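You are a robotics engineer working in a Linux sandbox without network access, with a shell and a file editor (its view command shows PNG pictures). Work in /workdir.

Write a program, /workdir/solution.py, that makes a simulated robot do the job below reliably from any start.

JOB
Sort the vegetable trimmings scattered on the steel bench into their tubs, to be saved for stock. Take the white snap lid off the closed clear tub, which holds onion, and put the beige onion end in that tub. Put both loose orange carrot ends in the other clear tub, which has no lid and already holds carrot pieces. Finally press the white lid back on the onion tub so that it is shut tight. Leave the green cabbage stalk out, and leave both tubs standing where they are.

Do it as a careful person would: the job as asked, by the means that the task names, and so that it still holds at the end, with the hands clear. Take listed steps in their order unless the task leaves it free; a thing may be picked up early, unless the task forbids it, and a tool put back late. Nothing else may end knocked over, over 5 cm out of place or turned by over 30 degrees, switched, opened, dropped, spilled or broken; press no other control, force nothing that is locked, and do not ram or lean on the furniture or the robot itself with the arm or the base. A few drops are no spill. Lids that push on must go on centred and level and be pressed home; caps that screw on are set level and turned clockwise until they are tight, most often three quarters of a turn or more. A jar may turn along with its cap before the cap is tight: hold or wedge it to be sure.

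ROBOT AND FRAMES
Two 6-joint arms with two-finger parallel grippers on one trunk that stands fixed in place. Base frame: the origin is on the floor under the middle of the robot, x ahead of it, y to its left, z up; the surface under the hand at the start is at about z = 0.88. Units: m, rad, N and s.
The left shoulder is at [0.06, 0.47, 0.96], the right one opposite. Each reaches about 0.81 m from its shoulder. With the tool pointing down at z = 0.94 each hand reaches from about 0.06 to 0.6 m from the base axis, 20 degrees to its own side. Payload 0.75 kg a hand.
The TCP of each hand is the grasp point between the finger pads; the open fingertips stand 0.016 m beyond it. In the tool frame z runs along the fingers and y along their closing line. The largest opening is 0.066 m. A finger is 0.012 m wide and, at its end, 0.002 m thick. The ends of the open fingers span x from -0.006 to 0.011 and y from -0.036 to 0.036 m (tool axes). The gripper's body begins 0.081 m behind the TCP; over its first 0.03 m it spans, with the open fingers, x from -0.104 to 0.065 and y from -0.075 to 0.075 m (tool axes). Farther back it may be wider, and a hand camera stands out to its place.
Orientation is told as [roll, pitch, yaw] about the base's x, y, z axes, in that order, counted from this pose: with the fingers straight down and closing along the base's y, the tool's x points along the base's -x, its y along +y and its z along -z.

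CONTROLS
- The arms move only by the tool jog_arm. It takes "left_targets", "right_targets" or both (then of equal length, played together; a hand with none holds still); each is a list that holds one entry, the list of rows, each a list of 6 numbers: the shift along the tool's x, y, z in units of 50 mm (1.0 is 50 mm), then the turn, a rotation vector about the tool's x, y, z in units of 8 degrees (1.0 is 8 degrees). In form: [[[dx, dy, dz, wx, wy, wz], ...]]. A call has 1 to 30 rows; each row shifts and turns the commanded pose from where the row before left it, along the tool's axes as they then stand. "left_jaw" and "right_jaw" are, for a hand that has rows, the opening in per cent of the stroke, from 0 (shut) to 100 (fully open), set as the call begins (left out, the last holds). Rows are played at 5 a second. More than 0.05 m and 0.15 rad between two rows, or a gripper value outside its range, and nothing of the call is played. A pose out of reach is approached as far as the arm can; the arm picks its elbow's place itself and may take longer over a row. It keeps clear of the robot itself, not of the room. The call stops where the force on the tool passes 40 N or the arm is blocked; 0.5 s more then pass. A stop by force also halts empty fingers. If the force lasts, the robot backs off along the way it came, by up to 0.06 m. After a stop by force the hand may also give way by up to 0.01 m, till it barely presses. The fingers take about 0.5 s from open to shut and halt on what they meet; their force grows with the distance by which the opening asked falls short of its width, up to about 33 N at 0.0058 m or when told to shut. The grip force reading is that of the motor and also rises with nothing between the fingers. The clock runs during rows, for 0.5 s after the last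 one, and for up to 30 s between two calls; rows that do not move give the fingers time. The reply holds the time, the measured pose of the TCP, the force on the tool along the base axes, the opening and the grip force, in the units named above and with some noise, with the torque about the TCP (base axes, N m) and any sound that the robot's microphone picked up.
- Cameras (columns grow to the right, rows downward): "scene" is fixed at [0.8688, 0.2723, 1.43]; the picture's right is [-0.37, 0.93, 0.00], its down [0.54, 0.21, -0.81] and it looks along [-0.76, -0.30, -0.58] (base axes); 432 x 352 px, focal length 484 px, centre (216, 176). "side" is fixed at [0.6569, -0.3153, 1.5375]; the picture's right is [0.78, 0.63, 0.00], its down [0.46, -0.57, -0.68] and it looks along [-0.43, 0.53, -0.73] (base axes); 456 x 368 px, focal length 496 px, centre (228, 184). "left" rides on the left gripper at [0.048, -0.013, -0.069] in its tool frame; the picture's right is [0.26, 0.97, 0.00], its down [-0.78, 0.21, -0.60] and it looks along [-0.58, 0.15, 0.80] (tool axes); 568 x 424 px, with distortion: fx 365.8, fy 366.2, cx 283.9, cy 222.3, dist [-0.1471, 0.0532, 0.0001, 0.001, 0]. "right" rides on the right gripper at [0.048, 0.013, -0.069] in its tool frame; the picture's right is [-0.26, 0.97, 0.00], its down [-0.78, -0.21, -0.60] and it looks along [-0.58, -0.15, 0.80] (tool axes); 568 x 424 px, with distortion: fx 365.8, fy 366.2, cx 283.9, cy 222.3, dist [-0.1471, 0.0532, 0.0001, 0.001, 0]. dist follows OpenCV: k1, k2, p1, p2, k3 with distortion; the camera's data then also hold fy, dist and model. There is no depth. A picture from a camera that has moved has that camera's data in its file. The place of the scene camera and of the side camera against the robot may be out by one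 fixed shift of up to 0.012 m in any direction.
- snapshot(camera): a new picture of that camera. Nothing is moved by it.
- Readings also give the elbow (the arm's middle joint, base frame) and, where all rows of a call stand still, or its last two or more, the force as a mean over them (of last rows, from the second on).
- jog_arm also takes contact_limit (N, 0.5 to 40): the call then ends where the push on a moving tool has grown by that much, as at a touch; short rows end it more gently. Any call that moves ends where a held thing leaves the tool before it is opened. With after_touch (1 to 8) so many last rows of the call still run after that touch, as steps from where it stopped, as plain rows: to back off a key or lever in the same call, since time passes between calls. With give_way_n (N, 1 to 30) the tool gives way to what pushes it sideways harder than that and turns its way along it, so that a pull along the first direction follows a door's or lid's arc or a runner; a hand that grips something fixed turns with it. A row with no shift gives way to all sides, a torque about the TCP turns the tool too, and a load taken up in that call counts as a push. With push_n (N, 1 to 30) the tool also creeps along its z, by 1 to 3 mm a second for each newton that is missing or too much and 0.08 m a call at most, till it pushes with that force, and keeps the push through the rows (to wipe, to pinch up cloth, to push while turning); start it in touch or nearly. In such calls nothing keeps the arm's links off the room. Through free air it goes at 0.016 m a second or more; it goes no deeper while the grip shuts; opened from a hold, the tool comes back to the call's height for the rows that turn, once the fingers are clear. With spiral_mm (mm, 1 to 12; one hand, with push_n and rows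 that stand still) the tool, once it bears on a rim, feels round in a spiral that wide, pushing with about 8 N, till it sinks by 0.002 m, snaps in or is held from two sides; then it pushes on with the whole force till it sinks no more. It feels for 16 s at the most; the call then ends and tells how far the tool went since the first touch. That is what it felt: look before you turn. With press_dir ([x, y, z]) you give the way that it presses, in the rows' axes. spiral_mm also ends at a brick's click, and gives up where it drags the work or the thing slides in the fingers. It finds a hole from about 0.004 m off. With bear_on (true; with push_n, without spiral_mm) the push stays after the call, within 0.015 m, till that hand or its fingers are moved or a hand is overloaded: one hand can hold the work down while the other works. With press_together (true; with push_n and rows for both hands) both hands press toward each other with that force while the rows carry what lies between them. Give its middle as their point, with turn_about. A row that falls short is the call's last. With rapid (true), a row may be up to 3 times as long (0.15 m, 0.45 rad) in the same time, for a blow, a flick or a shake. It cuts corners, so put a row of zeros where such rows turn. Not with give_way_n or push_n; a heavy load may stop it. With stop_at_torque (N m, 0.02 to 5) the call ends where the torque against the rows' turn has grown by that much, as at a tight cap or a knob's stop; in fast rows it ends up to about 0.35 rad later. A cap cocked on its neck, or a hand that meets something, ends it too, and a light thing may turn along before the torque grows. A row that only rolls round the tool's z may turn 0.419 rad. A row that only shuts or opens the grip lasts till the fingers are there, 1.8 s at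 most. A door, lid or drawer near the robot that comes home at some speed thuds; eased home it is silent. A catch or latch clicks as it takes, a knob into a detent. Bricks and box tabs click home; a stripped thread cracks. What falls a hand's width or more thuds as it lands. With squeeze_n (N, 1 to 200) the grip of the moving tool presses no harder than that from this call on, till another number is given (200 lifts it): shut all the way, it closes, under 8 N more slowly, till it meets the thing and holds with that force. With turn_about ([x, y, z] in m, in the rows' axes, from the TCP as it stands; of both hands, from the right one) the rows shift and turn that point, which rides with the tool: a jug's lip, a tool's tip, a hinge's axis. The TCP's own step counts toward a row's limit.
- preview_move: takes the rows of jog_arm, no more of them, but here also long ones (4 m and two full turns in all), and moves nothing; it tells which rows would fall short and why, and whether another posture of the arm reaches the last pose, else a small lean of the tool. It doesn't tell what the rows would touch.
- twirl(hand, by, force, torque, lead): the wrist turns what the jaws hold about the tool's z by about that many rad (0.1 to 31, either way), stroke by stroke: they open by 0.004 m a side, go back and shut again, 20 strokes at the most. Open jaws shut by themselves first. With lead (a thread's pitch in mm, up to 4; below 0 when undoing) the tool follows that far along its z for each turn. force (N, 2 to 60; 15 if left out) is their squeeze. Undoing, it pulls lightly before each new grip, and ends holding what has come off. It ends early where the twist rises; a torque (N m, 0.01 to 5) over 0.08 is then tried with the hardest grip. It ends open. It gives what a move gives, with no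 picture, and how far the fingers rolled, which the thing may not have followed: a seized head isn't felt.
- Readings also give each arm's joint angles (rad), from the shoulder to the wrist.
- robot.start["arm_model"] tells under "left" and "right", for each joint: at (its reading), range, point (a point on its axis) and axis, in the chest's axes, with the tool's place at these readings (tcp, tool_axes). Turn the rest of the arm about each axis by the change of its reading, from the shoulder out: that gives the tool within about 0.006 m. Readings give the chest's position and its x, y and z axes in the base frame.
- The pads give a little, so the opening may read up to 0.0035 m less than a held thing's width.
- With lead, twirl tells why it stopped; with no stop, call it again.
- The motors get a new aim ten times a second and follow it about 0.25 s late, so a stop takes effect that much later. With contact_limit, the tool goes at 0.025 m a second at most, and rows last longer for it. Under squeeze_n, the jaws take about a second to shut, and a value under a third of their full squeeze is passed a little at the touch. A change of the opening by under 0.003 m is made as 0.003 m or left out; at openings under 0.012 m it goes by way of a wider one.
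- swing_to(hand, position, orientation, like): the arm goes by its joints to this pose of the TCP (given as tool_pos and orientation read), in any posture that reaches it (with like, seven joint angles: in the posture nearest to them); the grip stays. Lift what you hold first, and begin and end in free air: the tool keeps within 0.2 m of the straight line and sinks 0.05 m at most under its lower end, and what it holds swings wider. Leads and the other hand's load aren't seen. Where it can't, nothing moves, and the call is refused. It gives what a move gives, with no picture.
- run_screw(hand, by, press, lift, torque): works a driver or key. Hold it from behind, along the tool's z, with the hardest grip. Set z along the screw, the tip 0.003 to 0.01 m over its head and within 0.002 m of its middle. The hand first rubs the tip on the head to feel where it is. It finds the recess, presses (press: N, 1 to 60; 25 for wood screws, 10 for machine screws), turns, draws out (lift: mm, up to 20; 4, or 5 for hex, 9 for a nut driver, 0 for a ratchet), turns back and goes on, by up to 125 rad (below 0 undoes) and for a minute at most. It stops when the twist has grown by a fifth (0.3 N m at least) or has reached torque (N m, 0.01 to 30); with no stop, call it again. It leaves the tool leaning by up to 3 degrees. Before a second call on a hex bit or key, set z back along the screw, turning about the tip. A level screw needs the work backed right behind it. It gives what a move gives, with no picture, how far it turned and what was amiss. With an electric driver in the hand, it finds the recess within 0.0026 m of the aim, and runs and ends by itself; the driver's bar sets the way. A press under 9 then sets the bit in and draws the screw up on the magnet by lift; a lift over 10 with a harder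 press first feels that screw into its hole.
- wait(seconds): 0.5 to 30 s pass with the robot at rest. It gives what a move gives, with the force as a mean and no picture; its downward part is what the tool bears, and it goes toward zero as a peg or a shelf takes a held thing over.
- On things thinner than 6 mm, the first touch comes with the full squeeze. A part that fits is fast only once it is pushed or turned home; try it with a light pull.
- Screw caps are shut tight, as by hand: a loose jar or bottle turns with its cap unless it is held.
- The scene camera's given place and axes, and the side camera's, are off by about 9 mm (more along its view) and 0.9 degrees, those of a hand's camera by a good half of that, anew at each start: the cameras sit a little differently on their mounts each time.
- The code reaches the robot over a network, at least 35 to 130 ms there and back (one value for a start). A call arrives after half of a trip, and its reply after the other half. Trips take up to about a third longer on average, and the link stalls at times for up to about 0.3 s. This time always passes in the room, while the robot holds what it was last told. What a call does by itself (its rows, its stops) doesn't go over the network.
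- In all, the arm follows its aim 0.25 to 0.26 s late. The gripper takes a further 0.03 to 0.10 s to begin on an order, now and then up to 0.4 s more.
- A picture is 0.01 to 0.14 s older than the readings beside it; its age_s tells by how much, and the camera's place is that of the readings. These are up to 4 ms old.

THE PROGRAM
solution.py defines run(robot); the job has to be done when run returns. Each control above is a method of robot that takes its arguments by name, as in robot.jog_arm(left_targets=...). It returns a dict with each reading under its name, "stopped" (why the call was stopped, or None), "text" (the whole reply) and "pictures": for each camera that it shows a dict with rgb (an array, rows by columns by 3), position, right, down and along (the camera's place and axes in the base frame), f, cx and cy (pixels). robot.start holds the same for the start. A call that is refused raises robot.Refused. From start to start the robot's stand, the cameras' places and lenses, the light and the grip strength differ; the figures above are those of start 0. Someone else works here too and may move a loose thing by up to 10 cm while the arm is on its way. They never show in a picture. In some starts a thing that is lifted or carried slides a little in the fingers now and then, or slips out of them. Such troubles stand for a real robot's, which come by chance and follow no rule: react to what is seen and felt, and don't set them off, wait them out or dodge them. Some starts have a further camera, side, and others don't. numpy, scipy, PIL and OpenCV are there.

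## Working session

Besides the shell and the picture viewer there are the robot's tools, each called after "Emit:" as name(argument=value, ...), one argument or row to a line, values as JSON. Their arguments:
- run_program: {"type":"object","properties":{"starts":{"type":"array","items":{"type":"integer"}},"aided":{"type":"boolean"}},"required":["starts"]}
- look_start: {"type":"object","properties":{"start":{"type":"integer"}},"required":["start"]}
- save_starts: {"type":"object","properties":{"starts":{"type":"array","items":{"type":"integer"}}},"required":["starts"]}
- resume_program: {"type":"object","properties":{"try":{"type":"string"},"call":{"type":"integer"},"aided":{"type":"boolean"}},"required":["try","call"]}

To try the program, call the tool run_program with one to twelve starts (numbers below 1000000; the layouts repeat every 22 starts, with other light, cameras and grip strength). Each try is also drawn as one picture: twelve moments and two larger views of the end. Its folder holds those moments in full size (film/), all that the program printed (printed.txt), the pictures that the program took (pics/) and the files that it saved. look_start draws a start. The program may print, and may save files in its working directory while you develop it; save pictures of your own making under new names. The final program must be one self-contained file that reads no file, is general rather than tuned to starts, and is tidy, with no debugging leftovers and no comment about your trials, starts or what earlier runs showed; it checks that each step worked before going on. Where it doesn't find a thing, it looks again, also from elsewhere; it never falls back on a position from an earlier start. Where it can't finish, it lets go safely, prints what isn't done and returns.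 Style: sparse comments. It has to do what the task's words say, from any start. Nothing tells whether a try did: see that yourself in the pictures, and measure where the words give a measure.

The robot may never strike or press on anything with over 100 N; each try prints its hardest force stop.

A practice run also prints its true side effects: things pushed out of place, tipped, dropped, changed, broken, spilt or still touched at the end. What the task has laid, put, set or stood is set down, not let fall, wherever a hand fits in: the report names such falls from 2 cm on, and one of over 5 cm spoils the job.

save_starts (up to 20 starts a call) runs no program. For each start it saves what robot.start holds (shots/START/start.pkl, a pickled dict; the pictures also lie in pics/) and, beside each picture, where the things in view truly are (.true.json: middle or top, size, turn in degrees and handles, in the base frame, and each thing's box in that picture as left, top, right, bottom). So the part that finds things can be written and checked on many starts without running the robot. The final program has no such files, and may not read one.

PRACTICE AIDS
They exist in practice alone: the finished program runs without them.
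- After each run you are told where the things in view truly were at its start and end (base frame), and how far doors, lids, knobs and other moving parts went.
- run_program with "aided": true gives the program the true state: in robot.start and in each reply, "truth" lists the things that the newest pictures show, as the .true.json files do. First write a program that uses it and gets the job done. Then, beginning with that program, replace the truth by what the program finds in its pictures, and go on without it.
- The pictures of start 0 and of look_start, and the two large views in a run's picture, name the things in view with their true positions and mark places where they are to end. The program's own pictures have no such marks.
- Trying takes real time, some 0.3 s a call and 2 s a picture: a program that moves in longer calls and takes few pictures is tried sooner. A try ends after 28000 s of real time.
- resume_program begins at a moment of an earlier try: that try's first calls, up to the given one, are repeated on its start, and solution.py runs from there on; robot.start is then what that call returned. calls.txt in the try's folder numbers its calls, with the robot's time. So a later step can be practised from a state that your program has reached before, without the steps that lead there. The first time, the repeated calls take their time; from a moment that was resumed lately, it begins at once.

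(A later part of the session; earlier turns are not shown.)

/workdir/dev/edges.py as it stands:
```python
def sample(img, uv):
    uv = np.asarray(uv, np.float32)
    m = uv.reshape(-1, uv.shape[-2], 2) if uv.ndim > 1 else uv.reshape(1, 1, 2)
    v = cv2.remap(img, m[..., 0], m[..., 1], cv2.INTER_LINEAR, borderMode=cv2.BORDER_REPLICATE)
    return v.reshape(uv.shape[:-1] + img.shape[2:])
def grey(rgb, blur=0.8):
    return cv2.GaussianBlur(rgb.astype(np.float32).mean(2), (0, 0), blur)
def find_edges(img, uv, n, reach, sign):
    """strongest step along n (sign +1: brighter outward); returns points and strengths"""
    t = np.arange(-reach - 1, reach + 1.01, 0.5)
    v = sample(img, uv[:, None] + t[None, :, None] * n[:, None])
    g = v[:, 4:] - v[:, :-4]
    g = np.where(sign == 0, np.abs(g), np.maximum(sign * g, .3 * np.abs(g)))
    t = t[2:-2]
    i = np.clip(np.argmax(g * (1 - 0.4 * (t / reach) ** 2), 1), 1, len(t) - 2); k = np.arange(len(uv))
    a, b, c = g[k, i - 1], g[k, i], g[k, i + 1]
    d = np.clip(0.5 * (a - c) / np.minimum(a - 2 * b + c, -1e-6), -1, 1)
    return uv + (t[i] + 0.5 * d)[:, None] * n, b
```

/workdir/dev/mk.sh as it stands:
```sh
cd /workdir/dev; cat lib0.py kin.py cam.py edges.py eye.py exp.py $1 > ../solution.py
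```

```bash
cd /workdir/src; ls -la; cat mk.sh; wc -l *.py; cat g_job.py
```

```text
total 120
drwxr-xr-x 2 agent agent  4096 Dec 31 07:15 .
drwxr-xr-x 8 agent agent  4096 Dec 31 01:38 ..
-rw-r--r-- 1 agent agent  1585 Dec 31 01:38 a_base.py
-rw-r--r-- 1 agent agent  6567 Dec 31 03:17 b_arm.py
-rw-r--r-- 1 agent agent  5611 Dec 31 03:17 c_cam.py
-rw-r--r-- 1 agent agent  9005 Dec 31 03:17 d_round.py
-rw-r--r-- 1 agent agent  6768 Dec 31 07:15 e_pieces.py
-rw-r--r-- 1 agent agent  3715 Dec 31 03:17 f_rig.py
-rw-r--r-- 1 agent agent 22452 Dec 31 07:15 g_job.py
-rw-r--r-- 1 agent agent    61 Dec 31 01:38 mk.sh
-rw-r--r-- 1 agent agent   321 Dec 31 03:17 x0.py
-rw-r--r-- 1 agent agent   881 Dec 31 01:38 x1.py
-rw-r--r-- 1 agent agent   262 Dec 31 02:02 x2.py
-rw-r--r-- 1 agent agent  1496 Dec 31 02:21 x3.py
-rw-r--r-- 1 agent agent   846 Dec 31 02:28 x4.py
-rw-r--r-- 1 agent agent  1034 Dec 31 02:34 x5.py
-rw-r--r-- 1 agent agent   899 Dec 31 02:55 x6.py
-rw-r--r-- 1 agent agent   434 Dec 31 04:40 x7.py
-rw-r--r-- 1 agent agent  1125 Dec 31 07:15 x8.py
-rw-r--r-- 1 agent agent  2214 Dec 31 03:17 z_dev.py
cd /workdir/src; cat [a-w]_*.py $1 z_dev.py > ../solution.py
   71 a_base.py
  134 b_arm.py
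  105 c_cam.py
  158 d_round.py
  122 e_pieces.py
   79 f_rig.py
  483 g_job.py
    6 x0.py
   16 x1.py
    4 x2.py
   24 x3.py
   17 x4.py
   19 x5.py
   20 x6.py
   10 x7.py
   18 x8.py
   42 z_dev.py
 1328 total
SURVEY = [(.40, 0.), (.40, .20), (.40, .38), (.30, .10), (.30, .28), (.52, .12), (.30, -.08), (.28, .45), (.52, .32)]
ANGLES = [dict(dip=85), dict(dip=65, roll=-70, skew=15), dict(dip=65, roll=80, skew=-10)]
INWARD = {'left': -80, 'right': 100}
STAND_OFF = (4, .11, .085, 35, 0)
CONTENTS = BENCH + .042


def inward(arm):
    return heading(INWARD[arm.name])


def seated(lid):
    return np.linalg.norm(lid.tilt) < np.radians(2.5)


class Job(Rig):
    def __init__(self, robot):
        super().__init__(robot)
        self.tubs, self.sightings, self.home, self.white = {}, [], None, None
        self.lid_edge = self.lid_slope = None
        self.to_do = {'open': 'take the lid off', 'onion': 'put the onion end in its tub',
                      'carrot': 'put both carrot ends in their tub', 'shut': 'press the lid back on'}

    # Finding the tubs and the lid

    def survey(self, arm):
        for x, y in SURVEY:
            view = self.look_at(arm, np.array([x, y * arm.side, BENCH]), .35)
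            if view:
                yield view

    def around(self, arm, centre, distance=.24):
        for angle in ANGLES:
            view = self.look_at(arm, centre, distance, **angle)
            if view:
                yield view

    def find_shut_tub(self):
        """Finds the lidded tub and, from several views of it, the arms' joint offsets."""
        for _ in range(3):
            for view in self.survey(self.left):
                for found in search(view, SHUT_TUB)[:2]:
                    if self.calibrate_on(found.centre):
                        return
        raise Failed('the tub with the white lid was not found')

    def calibrate_on(self, centre):
        group, before = [], [arm.offset for arm in self.arms]
        for arm in self.arms:
            fits = [Fit(view, SHUT_TUB, centre, .015, .06) for view in self.around(arm, centre - UP * .02)]
            note('circle', [(round(f.share, 2), len(f.points)) for f in fits])
            self.park(arm)
            if sum(fit.good for fit in fits) < 2:
                break
            group += [fit for fit in fits if fit.good]
            centre = calibrate(self.arms, self.sightings + [group])[-1]
            note('cal', centre, np.degrees(arm.offset).round(1), np.round([np.median(np.abs(fit.misses(centre))) for fit in group], 1), round(arm.eye.quality, 2))
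            if max(np.median(np.abs(fit.misses(centre))) for fit in group) > 4:
                break
        else:
            self.sightings.append(group)
            self.tubs['onion'], self.home, self.white = centre, centre, white_of(group[0])
            return True
        self.left.offset, self.right.offset = before
        return False

    def see_open_tub(self, view, centre, least=60):
        fit = Fit(view, OPEN_TUB, centre, [.01, .01, .003], .012)
        note('open tub', (fit.centre - centre) * 1000, round(fit.share, 2), len(fit.points))
        return at_height(fit.centre, LID_Z) if fit.good and len(fit.points) > least else None

    def find_open_tub(self, kind):
        """Looks where the tub was last, then all over the bench."""
        def places():
            if kind in self.tubs:
                yield self.tubs[kind]
            for view in self.survey(self.left):
                for found in search(view, OPEN_TUB):
                    if all(apart(found.centre, tub) > .11 for other, tub in self.tubs.items() if other != kind):
                        yield at_height(found.centre, LID_Z)

        for place in places():
            for view in self.around(self.left, place - UP * .04, .25):
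                centre = self.see_open_tub(view, place)
                if centre is not None:
                    self.tubs[kind] = centre
                    return centre
        raise Failed(f'the open {kind} tub was not found')

    def find_lid_on_tub(self):
        """The lid's pose as the right hand sees it, averaged over two views."""
        def places():
            yield self.tubs['onion']
            for view in self.survey(self.right):
                yield from (found.centre for found in search(view, SHUT_TUB))

        for place in places():
            fits = (Fit(view, LID, at_height(place, LID_Z + .002), [.016, .016, .003], .07) for view in self.around(self.right, place, .2))
            fits = list(itertools.islice((fit for fit in fits if fit.good), 2))
            note('lid', [((f.centre - place).round(4) * 1000, np.degrees(f.tilt).round(1), round(f.share, 2)) for f in fits])
            if len(fits) == 2 and apart(fits[0].centre, fits[1].centre) < .01:
                lid = fits[1]
                lid.centre, lid.tilt = (fits[0].centre + lid.centre) / 2, (fits[0].tilt + lid.tilt) / 2
                if seated(lid) or apart(lid.centre, self.tubs['onion']) > TUB_R:
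                    self.tubs['onion'] = at_height(lid.centre, LID_Z)
                return lid
        raise Failed('the lid is not on its tub')

    # Taking the lid off

    def rim_pose(self, arm, centre, r, dz, dip):
        """The hand on its side, its lower fingertip r from the lid's axis and dz above its middle."""
        R = pointing(INWARD[arm.name], dip, -90 * arm.side)
        return centre - inward(arm) * r + UP * dz - R @ arm.lower_tip(), R

    def along_rim(self, centres, *stages, free=False):
        """Moves the lower fingertips through stages of (rows, r, dz, dip, inward push).
        Moves that are `free` of any touch teach the joints' dead bands."""
        paths, loads = {}, {}
        for arm, centre in centres.items():
            path, pushes = [arm.q], [arm.load[:3] @ inward(arm)]
            for rows, r, dz, dip, push in stages:
                path += arm.line(*self.rim_pose(arm, centre, r, dz, dip), rows=rows, start=path[-1], about=arm.lower_tip())
                pushes += list(np.linspace(pushes[-1], push, rows + 1)[1:])
            paths[arm], loads[arm] = path[1:], [np.r_[inward(arm) * push, arm.lower_tip()] for push in pushes[1:]]
        self.play(paths, loads=None if free else loads)
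        note('rim', stages[-1], [((arm.fingertip() - centres[arm]) * 1000 @ np.array([-inward(arm), np.cross(UP, inward(arm)), UP]).T).round(1) for arm in centres])

    def reach_rim(self, arm):
        """Brings a fingertip up to the skirt; returns the lid's middle as this hand sees it, or None."""
        centre, fits = self.tubs['onion'], []
        self.travel(arm, *self.rim_pose(arm, centre, *STAND_OFF[1:4]), jaw=OPEN)
        for spread, r, dz, dip in ((.018, .105, .05, 22), (.007, .085, .02, 15), (.004, .072, -.005, 14)):
            fit = Fit(self.look(arm), SHUT_TUB, centre, spread, 3.5 * spread)
            note('side', ((fit.centre - centre) * 1000).round(1), np.degrees(fit.tilt).round(1), round(fit.share, 2), len(fit.points))
            if not fit.good or apart(fit.centre, centre) > 2.5 * spread:
                return None
            fits.append(fit)
            centre = calibrate(self.arms, self.sightings + [fits])[-1]
            self.move(arm, *self.rim_pose(arm, centre, r, dz, dip), step=.015)
        self.sightings.append(fits)
        return centre

    def reach_both_sides(self):
        centres = {}
        for arm in (self.right, self.left):
            centres[arm] = self.reach_rim(arm)
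            if centres[arm] is None:
                return None
        return self.beside_rim(centres)

    def beside_rim(self, centres):
        """Holds both fingertips just off the skirt and finds the lid afresh; None if it is not there."""
        self.along_rim(centres, (4, .072, -.008, 14, 0), free=True)
        fits = {arm: Fit(self.look(arm), SHUT_TUB, centre, [.005, .005, .002], .012) for arm, centre in centres.items()}
        note('near', [(((f.centre - centres[a]) * 1000).round(1), round(f.share, 2), np.degrees(Fit(f.view, LID, f.centre, .003, .05).tilt).round(1)) for a, f in fits.items()])
        if all(fit.good and apart(fit.centre, centres[arm]) < .016 for arm, fit in fits.items()):
            self.tubs['onion'] = at_height(fits[self.left].centre, LID_Z)
            return {arm: fit.centre for arm, fit in fits.items()}
        return None

    def leave_rim(self):
        for arm in self.arms:
            if arm.pose()[0][2] < RIM + .06:
                self.shift(arm, -inward(arm) * .02, step=.007, jaw=OPEN)
                self.shift(arm, -inward(arm) * .02 + UP * .09)
            self.park(arm)

    def pry(self, centres, push):
        """The lower fingertips hold the wall just under the skirt, and a turn of the wrists levers the lid up."""
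        self.sounds = ''
        for r in (.070, .063):
            self.along_rim(centres, (3, r, -.010, 8, 0), free=True)
        for stage in ((3, .056, -.010, 8, 0), (4, .056, .001, 8, 0)):
            self.along_rim(centres, stage)
        back = inward(self.right) * np.clip((self.home - self.tubs['onion']) @ inward(self.right), -.004, .004)
        centres = {arm: centre + back for arm, centre in centres.items()}
        self.along_rim(centres, (3, .054, .001, 8, push))
        r = np.mean([(centre - arm.fingertip()) @ inward(arm) for arm, centre in centres.items()])
        if r > .048:
            self.along_rim(centres, (4, r, .001, 38, push), (1, r, .001, 38, push), (1, r, -.003, 38, 4), (4, .055, -.009, 8, 0))
        note('PRY', push, r, self.sounds)
        return 'pop' in self.sounds

    def pinch_lid(self, centres):
        """The left fingertip pins the loose lid's far edge while the right hand gets under the near one."""
        left, right = self.arms
        pin, lift = {left: centres[left]}, {right: centres[right]}
        self.along_rim(pin, (4, .072, .02, 30, 0), (3, .053, .017, 35, 0), free=True)
        self.along_rim(pin, (4, .053, .008, 35, 0))
        self.press(left, *self.rim_pose(left, centres[left], .053, .006, 35), -UP * 4, left.lower_tip())
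        for r, dz in ((.080, -.010), (.073, -.010), (.073, .004), (.072, -.010), (.064, -.010)):
            self.along_rim(lift, (3, r, dz, 18, 0), free=True)
        for stage in ((3, .0555, -.010, 18, 0), (7, .055, .009, 18, 0), (4, .047, .009, 18, 0)):
            self.along_rim(lift, stage)
        self.grip(right, 0, squeeze_n=30)
        self.along_rim(pin, (3, .056, .03, 35, 0), STAND_OFF)
        self.lid_edge, self.lid_slope = np.array([.003, 0, 0]), np.radians(20)
        if self.holds_lid():
            self.along_rim(lift, (4, .032, .055, 12, 0), (4, .032, .095, 8, 0))
        return self.holds_lid()

    def holds_lid(self):
        return .003 < self.right.width < .014

    def open_tub(self):
        pushes, loose = [10, 12, 14, 16, 18, 20, 22, 25, 28], False
        for _ in range(6):
            centres = self.reach_both_sides()
            while centres and pushes and not loose:
                loose = self.pry(centres, pushes.pop(0))
                centres = self.beside_rim(centres)
            tru('popped')
            if centres and loose and self.pinch_lid(centres):
                self.shift(self.right, -inward(self.right) * .2, step=.015)
                self.find_open_tub('onion')
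                return
            self.leave_rim()
            if loose:
                self.centre_lid()
                self.park(self.right)
            elif pushes:
                self.find_shut_tub()
            else:
                break
        raise Failed('the lid did not come off')

    # Sorting

    def pieces(self, view):
        pieces = find_pieces(view, self.white, self.tubs.values())
        note('pieces', [(p.kind, p.whole, p.centre[:2].round(3), round(p.across % 180), round(float(p.redness), 2)) for p in pieces])
        return pieces

    def find_piece(self, kind):
        partly = None
        for view in self.survey(self.left):
            for piece in sorted(self.pieces(view), key=lambda piece: -piece.redness):
                if piece.kind == kind and piece.whole:
                    return piece
                if piece.kind == kind:
                    partly = piece
        return partly

    def solids(self, pieces=(), but=None):
        tubs = [(tub, TUB_R, RIM) for kind, tub in self.tubs.items() if kind != but]
        return tubs + [(piece.centre, .018, BENCH + .02) for piece in pieces]

    def holds_piece(self):
        if not .008 < self.left.width < .05:
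            self.left.held = None
        return self.left.held is not None

    def pick(self, piece):
        left, others = self.left, []
        for _ in range(4):
            p, R, opening = plan_grasp(left, piece, self.solids(others))
            self.travel(left, p + way_out(R) * .1, R, jaw=OPEN)
            others = self.pieces(self.look(left))
            alike = [other for other in others if other.kind == piece.kind]
            if not alike:
                return False
            last, piece = piece, min(alike, key=lambda other: apart(other.centre, piece.centre))
            others.remove(piece)
            if apart(last.centre, piece.centre) < .012 and abs(np.sin(np.radians(last.across - piece.across))) < .25:
                break
        p, R, opening = plan_grasp(left, piece, self.solids(others))
        self.travel(left, p + way_out(R) * .07, R, jaw=opening)
        self.move(left, p + way_out(R) * .025, R, step=.015)
        self.move(left, p, R, step=.008, touching=True)
        note('grasp miss', (left.pose()[0] - p) * 1000)
        self.grip(left, 0, hold=5, squeeze_n=14)
        outline = piece.points[cv2.convexHull(piece.points[:, :2].astype(np.float32), returnPoints=False)[:, 0]]
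        left.held = (piece.centre + np.r_[outline * .7 - UP * .009, outline, outline * .7 + UP * .009] - p) @ R
        self.taken_at = p, R
        self.move(left, p + way_out(R) * .13, R, step=.015)
        return self.holds_piece()

    def hover_over(self, kind):
        """Brings the piece over its tub; returns the pose in which to let go of it."""
        left, sure = self.left, False
        for _ in range(4):
            tub = self.tubs[kind]
            p, R = plan_release(left, tub, self.solids(but=kind))
            self.travel(left, p + way_out(R) * .12, R)
            if not self.holds_piece():
                break
            seen = self.see_open_tub(self.look(left), tub, least=45)
            if seen is not None and apart(seen, tub) < .02:
                self.tubs[kind] = seen
                return p + seen - tub, R
            if sure:
                return p, R
            sure = apart(self.find_open_tub(kind), tub) < .01
        return None

    def put(self, kind):
        left, pose = self.left, self.hover_over(kind)
        if pose is None:
            return False
        p, R = pose
        way = way_out(R)
        self.move(left, p + way * .075, R, step=.015)
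        self.move(left, p + way * .035, R, step=.012)
        free = max(CONTENTS - (p + left.held @ R.T)[:, 2].min(), 0) if self.holds_piece() else .035
        self.move(left, p + way * free, R, step=.005, touching=True, contact_limit=25)
        if free > 0:
            self.move(left, p, R, step=.005, touching=True, contact_limit=5)
        above = left.pose()[0][2] - p[2] - free
        note('put miss', (left.pose()[0] - p) * 1000)
        tru('put')
        placed = self.holds_piece() and above < .015
        if placed:
            self.grip(left, left.width + .007)
            left.held = None
        self.move(left, p + way * .12, R, step=.012)
        return placed and self.stood_still(kind)

    def stood_still(self, kind):
        tub = self.tubs[kind]
        seen = self.see_open_tub(self.look(self.left), tub, least=45)
        return apart(self.find_open_tub(kind) if seen is None else seen, tub) < .025

    def sort(self, kind, count):
        for _ in range(count + 8):
            if not self.holds_piece():
                piece = self.find_piece(kind)
                if piece is None:
                    break
                if not self.pick(piece):
                    continue
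            count -= self.put(kind)
            if count == 0:
                return True
        self.set_down_piece()
        return False

    def set_down_piece(self):
        if self.holds_piece():
            p, R = self.taken_at
            self.travel(self.left, p + way_out(R) * .1, R)
            self.move(self.left, p, R, step=.006, touching=True, contact_limit=8)
            self.grip(self.left, self.left.width + .015)
            self.left.held = None
            self.move(self.left, p + way_out(R) * .13, R)

    # Putting the lid back

    def see_held_lid(self):
        """Finds how the lid hangs in the right hand: its slope, and its near edge in tool axes."""
        (p, R), ahead = self.right.pose(), inward(self.right)
        tilt = np.cross(UP, ahead)[:2] * self.lid_slope
        fit = Fit(self.look(self.left), LID, p + R @ self.lid_edge + tilted(tilt) @ ahead * LID_R, .008, .09, tilt)
        across = tilted(fit.tilt) @ ahead
        note('held lid', ((fit.centre - across * LID_R - p) @ R * 1000).round(1), np.degrees(fit.tilt).round(1), round(fit.share, 2), len(fit.points))
        if fit.share > .5:
            self.lid_edge, self.lid_slope = (fit.centre - across * LID_R - p) @ R * [1, 0, 1], -np.arcsin(across[2])

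    def lid_pose(self, tub, lift):
        """The right hand's pose with its fingertips outside the tub and the lid `lift` above touching the rim."""
        R = pointing(INWARD['right'], 8, 90)
        edge = at_height(tub, RIM + .005 + lift + .082 * np.tan(self.lid_slope))
        return edge - inward(self.right) * (.063 + TIP[2] - self.lid_edge[2]) - R @ self.lid_edge, R

    def lay_lid(self, tub):
        """Lays the lid on the rim, off centre, so that the lower finger can sink away beside the tub."""
        right = self.right
        self.move(right, *self.lid_pose(tub, .045), step=.015)
        for lift in (.016, .003):
            self.see_held_lid()
            self.move(right, *self.lid_pose(tub, lift), step=.005, touching=lift < .01)
        tru('touch')
        self.grip(right, .026)
        tru('open')
        self.along_rim({right: tub}, (7, .064, -.002, 18, 0))
        self.grip(right, .05, hold=2)
        self.along_rim({right: tub}, (2, .066, -.017, 18, 0))
        tru('down')
        self.along_rim({right: tub}, (4, .10, -.015, 22, 0), (4, .12, .085, 35, 0))
        tru('out')
        self.park(self.left)

    def nudge(self, lid):
        """Pushes the lid's low, overhanging side toward the middle, till the skirt drops over the rim.
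        Where it can, the other hand stands behind the tub."""
        outward = unit([lid.tilt[1], -lid.tilt[0], 0])
        way = np.clip((lid.centre - self.tubs['onion']) @ outward, .004, .03)
        arm, other = sorted(self.arms, key=lambda arm: apart(arm.shoulder, lid.centre + outward * .08))
        braced = {other: at_height(lid.centre - outward * way, LID_Z)} if outward @ inward(other) > .75 else {}
        R = pointing(bearing(lid.centre - arm.shoulder), 52)
        points = (hand_points(0) - TIP) @ R.T
        lead = -(points[points[:, 2] < .012] @ outward).min()
        p = at_height(lid.centre, RIM - .007) + outward * (LID_R + lead) - R @ TIP
        if arm is self.left:
            self.park(other)
        self.travel(arm, p + outward * .015 + UP * .06, R, jaw=0)
        if braced:
            self.travel(other, *self.rim_pose(other, braced[other], *STAND_OFF[1:4]), jaw=OPEN)
            for rows, r in ((6, .08), (3, .068), (3, .056)):
                self.along_rim(braced, (rows, r, -.018, 25, 0), free=True)
        self.move(arm, p + outward * .015, R, step=.012)
        self.move(arm, p + outward * .004, R, step=.004)
        self.move(arm, p - outward * (way + (.005 if braced else .003)), R, step=.003, touching=True)
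        note('nudge', arm.name, bool(braced), outward, round(way * 1000), (arm.pose()[0] - p + outward * way) * 1000)
        self.shift(arm, outward * .012, step=.004, touching=True)
        self.shift(arm, UP * .07)
        if braced:
            self.along_rim(braced, (4, .085, -.016, 25, 0), STAND_OFF)
        tru('nudged')
        if braced or arm is self.left:
            self.park(self.left)

    def centre_lid(self):
        for _ in range(5):
            lid = self.find_lid_on_tub()
            if seated(lid):
                return lid
            self.nudge(lid)
        return self.find_lid_on_tub()

    def press_lid(self, lid):
        right = self.right
        R = pointing(bearing(lid.centre - right.shoulder), 52)
        p = at_height(lid.centre, LID_Z + .006) - R @ TIP
        self.travel(right, p + UP * .06, R, jaw=0)
        self.move(right, p + UP * .02, R)
        self.move(right, p, R, step=.005, touching=True)
        self.sounds = ''
        for push in range(6, 34, 3):
            depth = right.pose()[0][2]
            if depth < p[2] - .015 or not self.press(right, at_height(p, depth - .0005), R, -UP * push) or 'snap' in self.sounds:
                break
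        note('SNAP', self.sounds, push)
        self.shift(right, UP * .03, step=.01)
        self.shift(right, UP * .06)
        return 'snap' in self.sounds

    def shut_tub(self):
        if self.holds_lid():
            self.lay_lid(self.find_open_tub('onion'))
        for _ in range(4):
            lid = self.centre_lid()
            if self.press_lid(lid):
                return
            self.nudge(self.find_lid_on_tub())
        raise Failed('the lid did not snap shut')

    def do(self):
        self.park(self.right)
        self.find_shut_tub()
        self.find_open_tub('carrot')
        self.park(self.left)
        self.open_tub()
        del self.to_do['open']
        for kind, count in (('onion', 1), ('carrot', 2)):
            if self.sort(kind, count):
                del self.to_do[kind]
        self.shut_tub()
        del self.to_do['shut']
        tru('end')

    def clear_hands(self):
        """Sets down whatever is still held and takes both hands away."""
        def return_lid():
            if self.holds_lid():
                self.lay_lid(self.tubs['onion'])

        for step in (self.set_down_piece, return_lid, self.leave_rim):
            try:
                step()
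            except (Failed, self.robot.Refused) as why:
                print('While letting go:', why)


def run(robot):
    job = Job(robot)
    try:
        job.do()
    except (Failed, robot.Refused) as why:
        print('Stopped:', why)
    job.clear_hands()
    for step in job.to_do.values():
        print('Not done:', step)
```

```bash
cd /workdir/src; cat a_base.py b_arm.py
```

```text
"""Sorts the vegetable trimmings into their tubs and shuts the onion tub again."""
import itertools

import cv2
import numpy as np
from scipy.optimize import least_squares
from scipy.spatial.transform import Rotation

BENCH = .88
RIM = BENCH + .082
LID_Z = BENCH + .081
TUB_R, LID_R = .057, .061
UP = np.array([0., 0., 1.])
TIP = np.array([.0032, 0., .016])
OPEN = .066


class Failed(Exception):
    pass


def unit(v):
    return np.asarray(v, float) / np.linalg.norm(v)


def turn(v):
    return Rotation.from_rotvec(np.asarray(v, float)).as_matrix()


def turn_vector(R):
    return Rotation.from_matrix(R).as_rotvec()


def tilted(t):
    t = np.asarray(t, float)
    return turn(np.concatenate([t, 0 * t[..., :1]], -1))


def squared_up(M):
    u, _, v = np.linalg.svd(M)
    return u @ v


def heading(az):
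    return np.array([np.cos(np.radians(az)), np.sin(np.radians(az)), 0.])


def bearing(v):
    return np.degrees(np.arctan2(v[1], v[0]))


def apart(a, b):
    return np.hypot(a[0] - b[0], a[1] - b[1])


def at_height(p, z):
    return np.array([p[0], p[1], z])


def pointing(az, dip, roll=0.):
    """Tool axes with the fingers along az and dip degrees below level; at roll 0 they close level."""
    z = heading(az) * np.cos(np.radians(dip)) - UP * np.sin(np.radians(dip))
    y = heading(az + 90)
    return np.column_stack([np.cross(y, z), y, z]) @ turn(UP * np.radians(roll))


def tool_reading(reply, name):
    R = Rotation.from_euler('xyz', reply[name + '_orientation']).as_matrix() @ np.diag([-1., 1., -1.])
    return np.array(reply[name + '_tool_pos']), R


class Arm:
    """One arm's kinematics. Its true joint angles are the read ones plus `offset`."""

    STIFFNESS = np.array([120., 230., 230., 70., 60., 30.])
    DEAD_BAND = np.array([[4, -4], [36, 4], [15, -3], [6, -5], [12, -2], [5, -5]]) / 1000.

    def __init__(self, start, name):
        model, chest = start['arm_model'][name], np.array(start['chest position'])
        self.name, self.side = name, 1 if name == 'left' else -1
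        self.joints = [i for i, axis in enumerate(model['axis']) if any(axis)]
        self.home = np.array(model['at'])[self.joints]
        self.limits = np.array(model['range'])[self.joints]
        self.points = np.array(model['point'])[self.joints] + chest
        self.axes = np.array([unit(model['axis'][i]) for i in self.joints])
        self.tcp, self.tool = np.array(model['tcp']) + chest, squared_up(np.array(model['tool_axes']).T)
        self.shoulder = self.points[1]
        self.offset, self.lag, self.load = np.zeros(6), self.DEAD_BAND.copy(), np.zeros(6)
        self.held = None
        self.take_readings(start)
        self.command = self.read.copy()
        self.eye = Eye(start['pictures'][name], *tool_reading(start, name))

    def take_readings(self, reply):
        angles = np.array(reply[self.name + '_joint angles'])[self.joints]
        self.read = self.solve(*tool_reading(reply, self.name), angles, margin=-.1)[0]
        self.width = reply[self.name + '_width']

    @property
    def q(self):
        return self.read + self.offset

    def pose(self, q=None):
        return self.chain(self.q if q is None else q)[:2]

    def chain(self, q):
        R, t, axes, points = np.eye(3), np.zeros(3), [], []
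        for axis, point, step in zip(self.axes, self.points, turn(self.axes * (q - self.home)[:, None])):
            axes.append(R @ axis)
            points.append(R @ point + t)
            R, t = R @ step, R @ (point - step @ point) + t
        p, axes, points = R @ self.tcp + t, np.array(axes), np.array(points)
        return p, R @ self.tool, np.vstack([np.cross(axes, p - points).T, axes.T]), points

    def solve(self, p, R, q, margin=.06):
        for _ in range(50):
            now, axes, J, _ = self.chain(q)
            miss = np.r_[p - now, .3 * turn_vector(R @ axes.T)]
            if np.linalg.norm(miss) < 1e-5:
                break
            J[3:] *= .3
            step = np.linalg.solve(J.T @ J + 1e-5 * np.eye(6), J.T @ miss)
            q = np.clip(q + step / max(1, np.abs(step).max() / .4), self.limits[:, 0] + margin, self.limits[:, 1] - margin)
        return q, np.linalg.norm(miss)

    def stretch(self, p, R):
        """Distance from shoulder to wrist. The force reading grows steeply as the arm straightens."""
        return np.linalg.norm(p + R @ self.tool.T @ (self.points[4] - self.tcp) - self.shoulder)

    def posture(self, p, R):
        """Joint angles for a pose with the elbow up and the wrist bent down, or None."""
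        waist = -np.radians(bearing(p - .24 * R[:, 2] - self.shoulder))
        for forearm in (0., 1.6, -1.6):
            q = np.array([waist, .3, 1.3, forearm, 1.3, 0.])
            axes = self.pose(q)[1]
            q[5] = np.clip(np.arctan2(axes[:, 0] @ R[:, 1] - axes[:, 1] @ R[:, 0],
                                      axes[:, 0] @ R[:, 0] + axes[:, 1] @ R[:, 1]), -2.9, 2.9)
            q, miss = self.solve(p, R, q, margin=.1)
            if miss < 1e-4 and q[4] > .25 and abs(q[3]) < 2.4:
                return q
        return None

    def line(self, p, R, step=.025, rows=None, start=None, about=TIP):
        q = self.q if start is None else start
        p0, R0 = self.pose(q)
        w = turn_vector(R0.T @ R)
        rows = rows or int(np.ceil(max(np.linalg.norm(p - p0) / step, np.linalg.norm(w) / .1, 1)))
        path = []
        for s in np.arange(1, rows + 1) / rows:
            axes = R0 @ turn(w * s)
            q = self.solve((p0 + R0 @ about) * (1 - s) + (p + R @ about) * s - axes @ about, axes, q)[0]
            path.append(q)
        return path

    def sweep(self, q):
        """A path by the joints, raised where the hand would pass low over the tubs."""
        rows = int(np.ceil(max(np.abs((q - self.q) / [.06, .06, .08, .12, .11, .13]).max(), 1)))
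        path, hand = list(np.linspace(self.q, q, rows + 1)), hand_points(self.width)
        poses = [self.pose(q) for q in path]
        low = [p[2] + (hand @ R[2]).min() for p, R in poses]
        for i, (p, R) in enumerate(poses):
            floor = min(RIM + .04, low[0] + .015 * i, low[-1] + .015 * (rows - i))
            if low[i] < floor:
                path[i] = self.solve(p + UP * (floor - low[i]), R, path[i])[0]
        return path[1:]

    def give(self, q, load):
        _, R, J, _ = self.chain(q)
        return J.T @ np.r_[load[:3], np.cross(R @ load[3:], load[:3])] / self.STIFFNESS

    def rows(self, path, loads):
        """Rows along a joint path, led by each joint's dead band and by its give under the loads
        (each a force in base axes and its point in tool axes)."""
        lag = self.read - self.command + self.give(self.q, self.load)
        last, self.way, rows = self.q, np.zeros(6, int), []
        p0, R0 = self.pose(self.command)
        for i, (q, load) in enumerate(zip(path, loads)):
            moved = np.abs(q - last) > .001
            ahead = np.where(moved, q, path[min(i + 3, len(path) - 1)]) - last
            self.way = np.where(np.abs(ahead) > .001, np.sign(ahead), self.way).astype(int)
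            last = np.where(moved, q, last)
            lag = np.choose(self.way + 1, [self.lag[:, 0], lag, self.lag[:, 1]])
            self.command = q - self.offset - lag + self.give(q, load)
            p, R = self.pose(self.command)
            w = turn_vector(R0.T @ R)
            n = int(np.ceil(max(np.linalg.norm(p - p0) / .048, np.linalg.norm(w) / .145, 1)))
            rows += [[*((R0 @ turn(w * j / n)).T @ (p - p0) / n / .05), *(np.degrees(w) / n / 8)] for j in range(n)]
            p0, R0 = p, R
        self.load, self.far = load, np.abs(path[-1] - self.q).max() > .15
        return rows

    def learn_lag(self):
        for j in np.nonzero(self.way)[0]:
            edge = int(self.way[j] > 0)
            self.lag[j, slice(None) if self.far else edge] += self.read[j] - self.command[j] - self.lag[j, edge]

    def lower_tip(self):
        """The lower fingertip, in tool axes, of a hand that lies on its side."""
        return TIP + [0, self.side * self.width / 2, 0]

    def fingertip(self):
        p, R = self.pose()
        return p + R @ self.lower_tip()
```

```bash
cd /workdir/src; cat c_cam.py d_round.py
```

```text
def sample(image, uv):
    grid = np.asarray(uv, np.float32).reshape(-1, uv.shape[-2], 2)
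    values = [cv2.remap(image, grid[i:i + 30000], None, cv2.INTER_LINEAR, borderMode=cv2.BORDER_REPLICATE)
              for i in range(0, len(grid), 30000)]
    return np.concatenate(values).reshape(uv.shape[:-1] + image.shape[2:])


def find_edges(image, uv, normals, reach, sign):
    """Strongest step along each normal (sign 1: brighter outward, 0: either) and its strength."""
    t = np.arange(-reach - 1, reach + 1.01, .5)
    v = sample(image, uv[:, None] + t[None, :, None] * normals[:, None])
    g, t, k = v[:, 4:] - v[:, :-4], t[2:-2], np.arange(len(uv))
    g = np.where(sign == 0, np.abs(g), np.maximum(sign * g, .3 * np.abs(g)))
    i = np.clip(np.argmax(g * (1 - .4 * (t / reach) ** 2), 1), 1, len(t) - 2)
    a, b, c = g[k, i - 1], g[k, i], g[k, i + 1]
    fine = np.clip(.5 * (a - c) / np.minimum(a - 2 * b + c, -1e-6), -1, 1)
    return uv + (t[i] + .5 * fine)[:, None] * normals, b


class Camera:
    def __init__(self, picture):
        self.rgb = picture['rgb']
        self.p = np.array(picture['position'], float)
        self.R = squared_up(np.column_stack([picture['right'], picture['down'], picture['along']]))
        self.K = np.array([[picture['f'], 0, picture['cx']], [0, picture.get('fy', picture['f']), picture['cy']], [0, 0, 1.]])
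        self.dist = np.array(picture.get('dist', np.zeros(5)), float)
        self.light = np.log(self.rgb.astype(np.float32).mean(2) + 20)

    def project(self, points):
        c = (np.asarray(points, float) - self.p) @ self.R
        x, y = np.moveaxis(np.clip(c[..., :2] / np.maximum(c[..., 2:], 1e-3), -3, 3), -1, 0)
        k1, k2, p1, p2, k3 = self.dist
        r2 = x * x + y * y
        gain = 1 + r2 * (k1 + r2 * (k2 + r2 * k3))
        bent = [x * gain + 2 * p1 * x * y + p2 * (r2 + 2 * x * x), y * gain + p1 * (r2 + 2 * y * y) + 2 * p2 * x * y]
        return np.stack(bent, -1) * np.diag(self.K)[:2] + self.K[:2, 2]

    def outward(self, points, along, inside):
        """Pixels of outline points and their normals, pointing away from the inside points."""
        uv = self.project(points)
        n = (self.project(points + along * 1e-4) - uv)[:, ::-1] * [-1, 1]
        n /= np.linalg.norm(n, axis=1, keepdims=True) + 1e-12
        return uv, n * np.where(((uv - self.project(inside)) * n).sum(1) < 0, -1, 1)[:, None]


class Eye:
    """The hand camera's place on the tool, corrected by the outline of the open fingers."""

    def __init__(self, picture, p, R):
        cam = Camera(picture)
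        p0, R0 = R.T @ (cam.p - p), R.T @ cam.R
        points, along, inside = [], [], []
        for s in (-1, 1):
            a, b = np.array([-.0017, s * OPEN / 2, .016]), np.array([.0082, s * OPEN / 2, .016])
            edges = ((a, b - a, 8), (a, .025 * np.array([-.343, s * .09, -1]), 12),
                     (b + [0, s * .002, 0], .022 * np.array([.209, s * .41, -1]), 12))
            for origin, span, n in edges:
                points += list(origin + span * np.linspace(.12, .87, n)[:, None])
                along += [unit(span)] * n
                inside += [[.002, s * (OPEN / 2 + .002), .006]] * n
        points, along, inside = np.array(points), np.array(along), np.array(inside)

        def placed(x):
            cam.p, cam.R = p0 + x[:3], turn(x[3:]) @ R0
            return cam

        grey = cv2.GaussianBlur(cam.rgb.astype(np.float32).mean(2), (0, 0), .8)
        light, x = np.log(grey + 8), np.zeros(6)
        n = placed(x).outward(points, along, inside)[1]
        shifts = np.array(list(itertools.product(np.arange(-.0135, .0136, .0015), repeat=3)))
        uv = cam.project(points[None] - shifts[:, None])
        x[:3] = shifts[np.argmax(np.clip(sample(light, uv + 4 * n) - sample(light, uv - 4 * n), -.5, .8).mean(1))]
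        for reach in (8, 4, 3):
            uv, n = placed(x).outward(points, along, inside)
            edge, strength = find_edges(grey, uv, n, reach, 1)
            fit = least_squares(lambda x: np.r_[((placed(x).project(points) - edge) * n).sum(1) * (strength > 8) / .3,
                                                x / np.repeat([.006, .005], 3)], x, loss='soft_l1', x_scale=.005)
            x = fit.x
        self.quality = np.mean((np.abs(fit.fun[:len(points)]) < 3) & (strength > 8))
        self.p, self.R = placed(x).p, cam.R


class View(Camera):
    """A hand camera's picture; `free` marks the pixels that the fingers and what they hold leave open."""

    def __init__(self, picture, arm):
        super().__init__(picture)
        self.arm, self.read = arm, arm.read.copy()
        self.p, self.R = arm.eye.p, arm.eye.R
        free = np.ones(self.light.shape, np.uint8)
        for s, span in itertools.product((-1, 1), ((0, .025), (.025, .05), (.05, .062))):
            corners = np.array([[x, s * (arm.width / 2 + y), .017 - back] for back in span
                                for x in (-.003 - .35 * back, .009 + .25 * back) for y in (.09 * back - .001, .003 + .45 * back)])
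            cv2.fillConvexPoly(free, cv2.convexHull(self.project(corners).astype(np.int32)), 0)
        if arm.held is not None:
            cv2.fillConvexPoly(free, cv2.convexHull(self.project(arm.held).astype(np.int32)), 0)
        self.free = cv2.erode(free, np.ones((5, 5)), borderValue=0, borderType=cv2.BORDER_CONSTANT).astype(np.float32)
        self.place()

    def place(self, offset=None):
        p, R = self.arm.pose(self.read + (self.arm.offset if offset is None else offset))
        self.p, self.R = p + R @ self.arm.eye.p, R @ self.arm.eye.R
        return self


# Round shapes about the middle of a seated lid. A ring is: radius, height, the side of it that shows,
# contrast (-1: darker outward, 0: either), weight in the search, weight in the last fit.
SKIRT = (.0597, -.0037, 'near', -1, 1, 1)
LID = dict(rings=[SKIRT, (.0597, .005, 'far', -1, 1, 1), (.0597, .0048, 'near', -1, .6, 0), (.0548, .005, 'far', 1, .6, 0)],
           wall=None, probes=[(.0597, .005)], white=True)
SHUT_TUB = dict(LID, rings=LID['rings'] + [(.0497, -.0784, 'near', 0, .5, .5)], wall=(.0495, -.0784, .0557, -.005))
OPEN_TUB = dict(rings=[(.0565, .001, 'both', 0, 1, 1), (.0494, -.0784, 'far', -1, 1, 1), (.0497, -.0784, 'near', 0, 1, 1)],
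                wall=SHUT_TUB['wall'], probes=[(.0565, .001), (.0494, -.0784)], white=False)
CIRCLE = np.array([heading(a) for a in range(0, 360, 5)])


def outline(view, shape, centre, tilt):
    """Points on the shape's outline (own axes), their normals in the picture, and contrast and weights."""
    axes = tilted(tilt)
    eye, parts = (view.p - centre) @ axes, []
    for r, h, side, *weights in shape['rings']:
        facing = (CIRCLE @ eye - r) / np.linalg.norm(eye)
        shown = {'near': facing > .03, 'far': (facing < -.03) & (eye[2] > h + .002), 'both': np.abs(facing) > .03}[side]
        for e in CIRCLE[shown]:
            inside = e * r if side == 'near' and h < 0 else UP * (h + {'near': .004, 'far': -.004, 'both': 0}[side])
            parts.append([e * r + UP * h, np.cross(UP, e), inside, weights])
    if shape['wall']:
        r0, h0, r1, h1 = shape['wall']
        cosine = (r0 + (r1 - r0) * (eye[2] - h0) / (h1 - h0)) / max(np.hypot(*eye[:2]), 1e-6)
        for s in (-1, 1) if abs(cosine) < .95 else ():
            e = heading(bearing(eye) + s * np.degrees(np.arccos(cosine)))
            low, span = e * r0 + UP * h0, e * (r1 - r0) + UP * (h1 - h0)
            parts += [[low + span * t, unit(span), UP * (low + span * t)[2], (0, .5, .5)] for t in np.linspace(.08, .8, 9)]
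    points, along, inside, weights = np.array(parts).transpose(1, 0, 2)
    return points, view.outward(centre + points @ axes.T, along @ axes.T, centre + inside @ axes.T)[1], weights


def contrast(step, sign):
    return np.where(sign == 0, np.tanh(np.abs(step) / .047), np.maximum(np.tanh(sign * step / .07), .5 * np.tanh(np.abs(step) / .07)))


def unevenness(view, centres):
    """Spread of the brightness over level lids at these centres."""
    uv = view.project(centres + np.r_[CIRCLE[::4] * .044, CIRCLE[::9] * .024] + UP * .003)
    seen, light = sample(view.free, uv) + 1e-6, sample(cv2.GaussianBlur(view.light, (0, 0), 1.5), uv)
    mean = np.average(light, 1, seen)
    return np.sqrt(np.average((light - mean[:, None]) ** 2, 1, seen))


class Fit:
    """The pose of a round shape that best matches a view, near a guess with the given spreads."""

    def __init__(self, view, shape, centre, spread, tilt_spread, tilt=(0, 0), tries=14):
        self.view, self.shape = view, shape
        self.guess, self.spread = np.r_[centre, tilt], np.r_[np.ones(3) * spread, tilt_spread, tilt_spread]
        self.sharp = cv2.GaussianBlur(view.light, (0, 0), .8)
        poses = [self.hunt(shape, tries)]
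        if SKIRT in shape['rings']:
            in_shade = dict(shape, rings=[ring for ring in shape['rings'] if ring is not SKIRT])
            poses.append(self.hunt(in_shade, tries))
        x = self.settle(shape, max(poses, key=self.merit), (3, 2, 2), 2)
        self.centre, self.tilt = x[:3], x[3:]
        self.good = self.share > .58 and len(self.points) >= 24

    def hunt(self, shape, tries):
        noise, best, scatter = np.random.default_rng(0).standard_normal((2000, 5)), self.guess, np.eye(5)
        for blur, reaches, count in ((3, (12, 8, 5, 3), tries), (1.5, (4, 3), 6), (1.2, (3, 3), 4)):
            poses, image = best + noise @ scatter.T * self.spread, cv2.GaussianBlur(self.view.light, (0, 0), blur)
            scores = self.score(poses, outline(self.view, shape, best[:3], best[3:]), image, 1.6 * blur)
            poses = [self.settle(shape, x, reaches, 1) for x in [best, *poses[np.argsort(-scores)[:count]]]]
            best = max(poses, key=lambda x: self.sharp_score(shape, x))
            scatter = np.linalg.cholesky(np.linalg.inv(self.sensitivity / blur ** 2 + np.eye(5)))
        return best

    def merit(self, x):
        return self.sharp_score(self.shape, self.settle(self.shape, x, (3, 2, 2), 2)) + 60 * self.share

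    def sharp_score(self, shape, x):
        return self.score(x[None], outline(self.view, shape, x[:3], x[3:]), self.sharp, 1.2)[0]

    def misses(self, centre):
        """How many pixels the found edges lie off an upright shape at this centre."""
        return ((self.view.project(centre + self.points) - self.edges) * self.normals).sum(1)

    def pixels(self, poses, points):
        return self.view.project(poses[:, None, :3] + np.einsum('nij,pj->npi', tilted(poses[:, 3:]), points))

    def score(self, poses, shape, image, gap):
        points, normals, weights = shape
        uv = self.pixels(poses, points)
        value = contrast(sample(image, uv + gap * normals) - sample(image, uv - gap * normals), weights[:, 0])
        seen = sample(self.view.free, uv)
        return (value * seen + .45 * (1 - seen)) @ weights[:, 1] - .5 * (((poses - self.guess) / self.spread) ** 2).sum(1)

    def settle(self, shape, x, reaches, column):
        points, normals, weights = outline(self.view, shape, x[:3], x[3:])
        for reach in reaches:
            uv = self.pixels(x + np.r_[np.zeros((1, 5)), np.diag(self.spread) * .01], points)
            J = ((uv[1:] - uv[0]) * normals).sum(2).T * 100
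            edges, strength = find_edges(self.sharp, uv[0], normals, reach, weights[:, :1] * (reach > 2.5))
            miss, step = ((edges - uv[0]) * normals).sum(1), np.zeros(5)
            seen = (sample(self.view.free, uv[0]) > .99) & (weights[:, column] > 0)
            for scale in (reach, reach / 2, reach / 4):
                w = seen * weights[:, column] * np.clip(strength / .05, 0, 1) / max(.6, reach / 4) ** 2
                w = w / (1 + ((miss - J @ step) / scale) ** 2)
                step = np.linalg.solve(J.T @ (J * w[:, None]) + np.eye(5), J.T @ (w * miss) + (self.guess - x) / self.spread)
            x = x + step * self.spread
        self.sensitivity = J.T @ J / len(J)
        kept = seen & (np.abs(miss - J @ step) < max(.9, .25 / np.linalg.norm(x[:3] - self.view.p))) & (strength > .012)
        self.share = kept.sum() / max(seen.sum(), 1)
        self.points, self.normals, self.edges = points[kept], normals[kept], edges[kept]
        return x


def search(view, shape, z=LID_Z, count=3):
    """The best few fits of an upright shape anywhere within reach on the bench."""
    grid = np.stack(np.meshgrid(np.arange(.18, .66, .003), np.arange(-.5, .6, .003), [z], indexing='ij'), -1)[:, :, 0]
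    shown = sample(view.free, view.project(grid)) > 0
    if not shown.any():
        return []
    centres, votes = grid[shown][:, None], 0
    image = cv2.GaussianBlur(view.light, (0, 0), 2)
    slope = np.dstack(np.gradient(image)[::-1])
    for r, h in shape['probes']:
        uv = view.project(centres + CIRCLE[::2] * r + UP * h)
        along = np.roll(uv, 1, 1) - np.roll(uv, -1, 1)
        along /= np.linalg.norm(along, axis=2, keepdims=True) + 1e-9
        g = sample(slope, uv)
        power = (g ** 2).sum(2)
        votes += ((power - 2 * (g * along).sum(2) ** 2) / (power + .005 ** 2) * sample(view.free, uv)).mean(1)
    if shape['white']:
        votes -= 4 * unevenness(view, centres)
    total = np.zeros(shown.shape, np.float32)
    total[shown] = votes
    peaks = (total == cv2.dilate(total, np.ones((13, 13)))) & (total > .15)
    fits = [Fit(view, shape, c, .008, .04, tries=6) for c in grid[peaks][np.argsort(-total[peaks])[:count]]]
    fits = [f for f in fits if f.good and not (shape['white'] and unevenness(view, f.centre[None, None])[0] > .06)]
    return sorted(fits, key=lambda f: -f.share * len(f.points))


def calibrate(arms, groups):
    """Finds the joint offsets at which all fits of a group show one upright thing; returns the things' centres."""
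    spread = np.radians([1., .7, .8, 2.5, 2., 2.5])
    first = np.array([at_height(group[-1].centre, LID_Z) for group in groups])

    def unpack(x):
        return {arm: x[6 * i:6 * i + 6] * spread for i, arm in enumerate(arms)}, first + x[12:].reshape(-1, 3) * [.05, .05, .001]

    def misses(x):
        offsets, centres = unpack(x)
        for fit in itertools.chain(*groups):
            fit.view.place(offsets[fit.view.arm])
        pixels = np.concatenate([fit.misses(centre) for group, centre in zip(groups, centres) for fit in group]) / 1.5
        return np.r_[.6 * pixels / (1 + pixels ** 2) ** .25, x]

    x = least_squares(misses, np.r_[np.concatenate([arm.offset / spread for arm in arms]), np.zeros(first.size)]).x
    misses(x)
    offsets, centres = unpack(x)
    for arm in arms:
        arm.offset = offsets[arm]
    return centres
```

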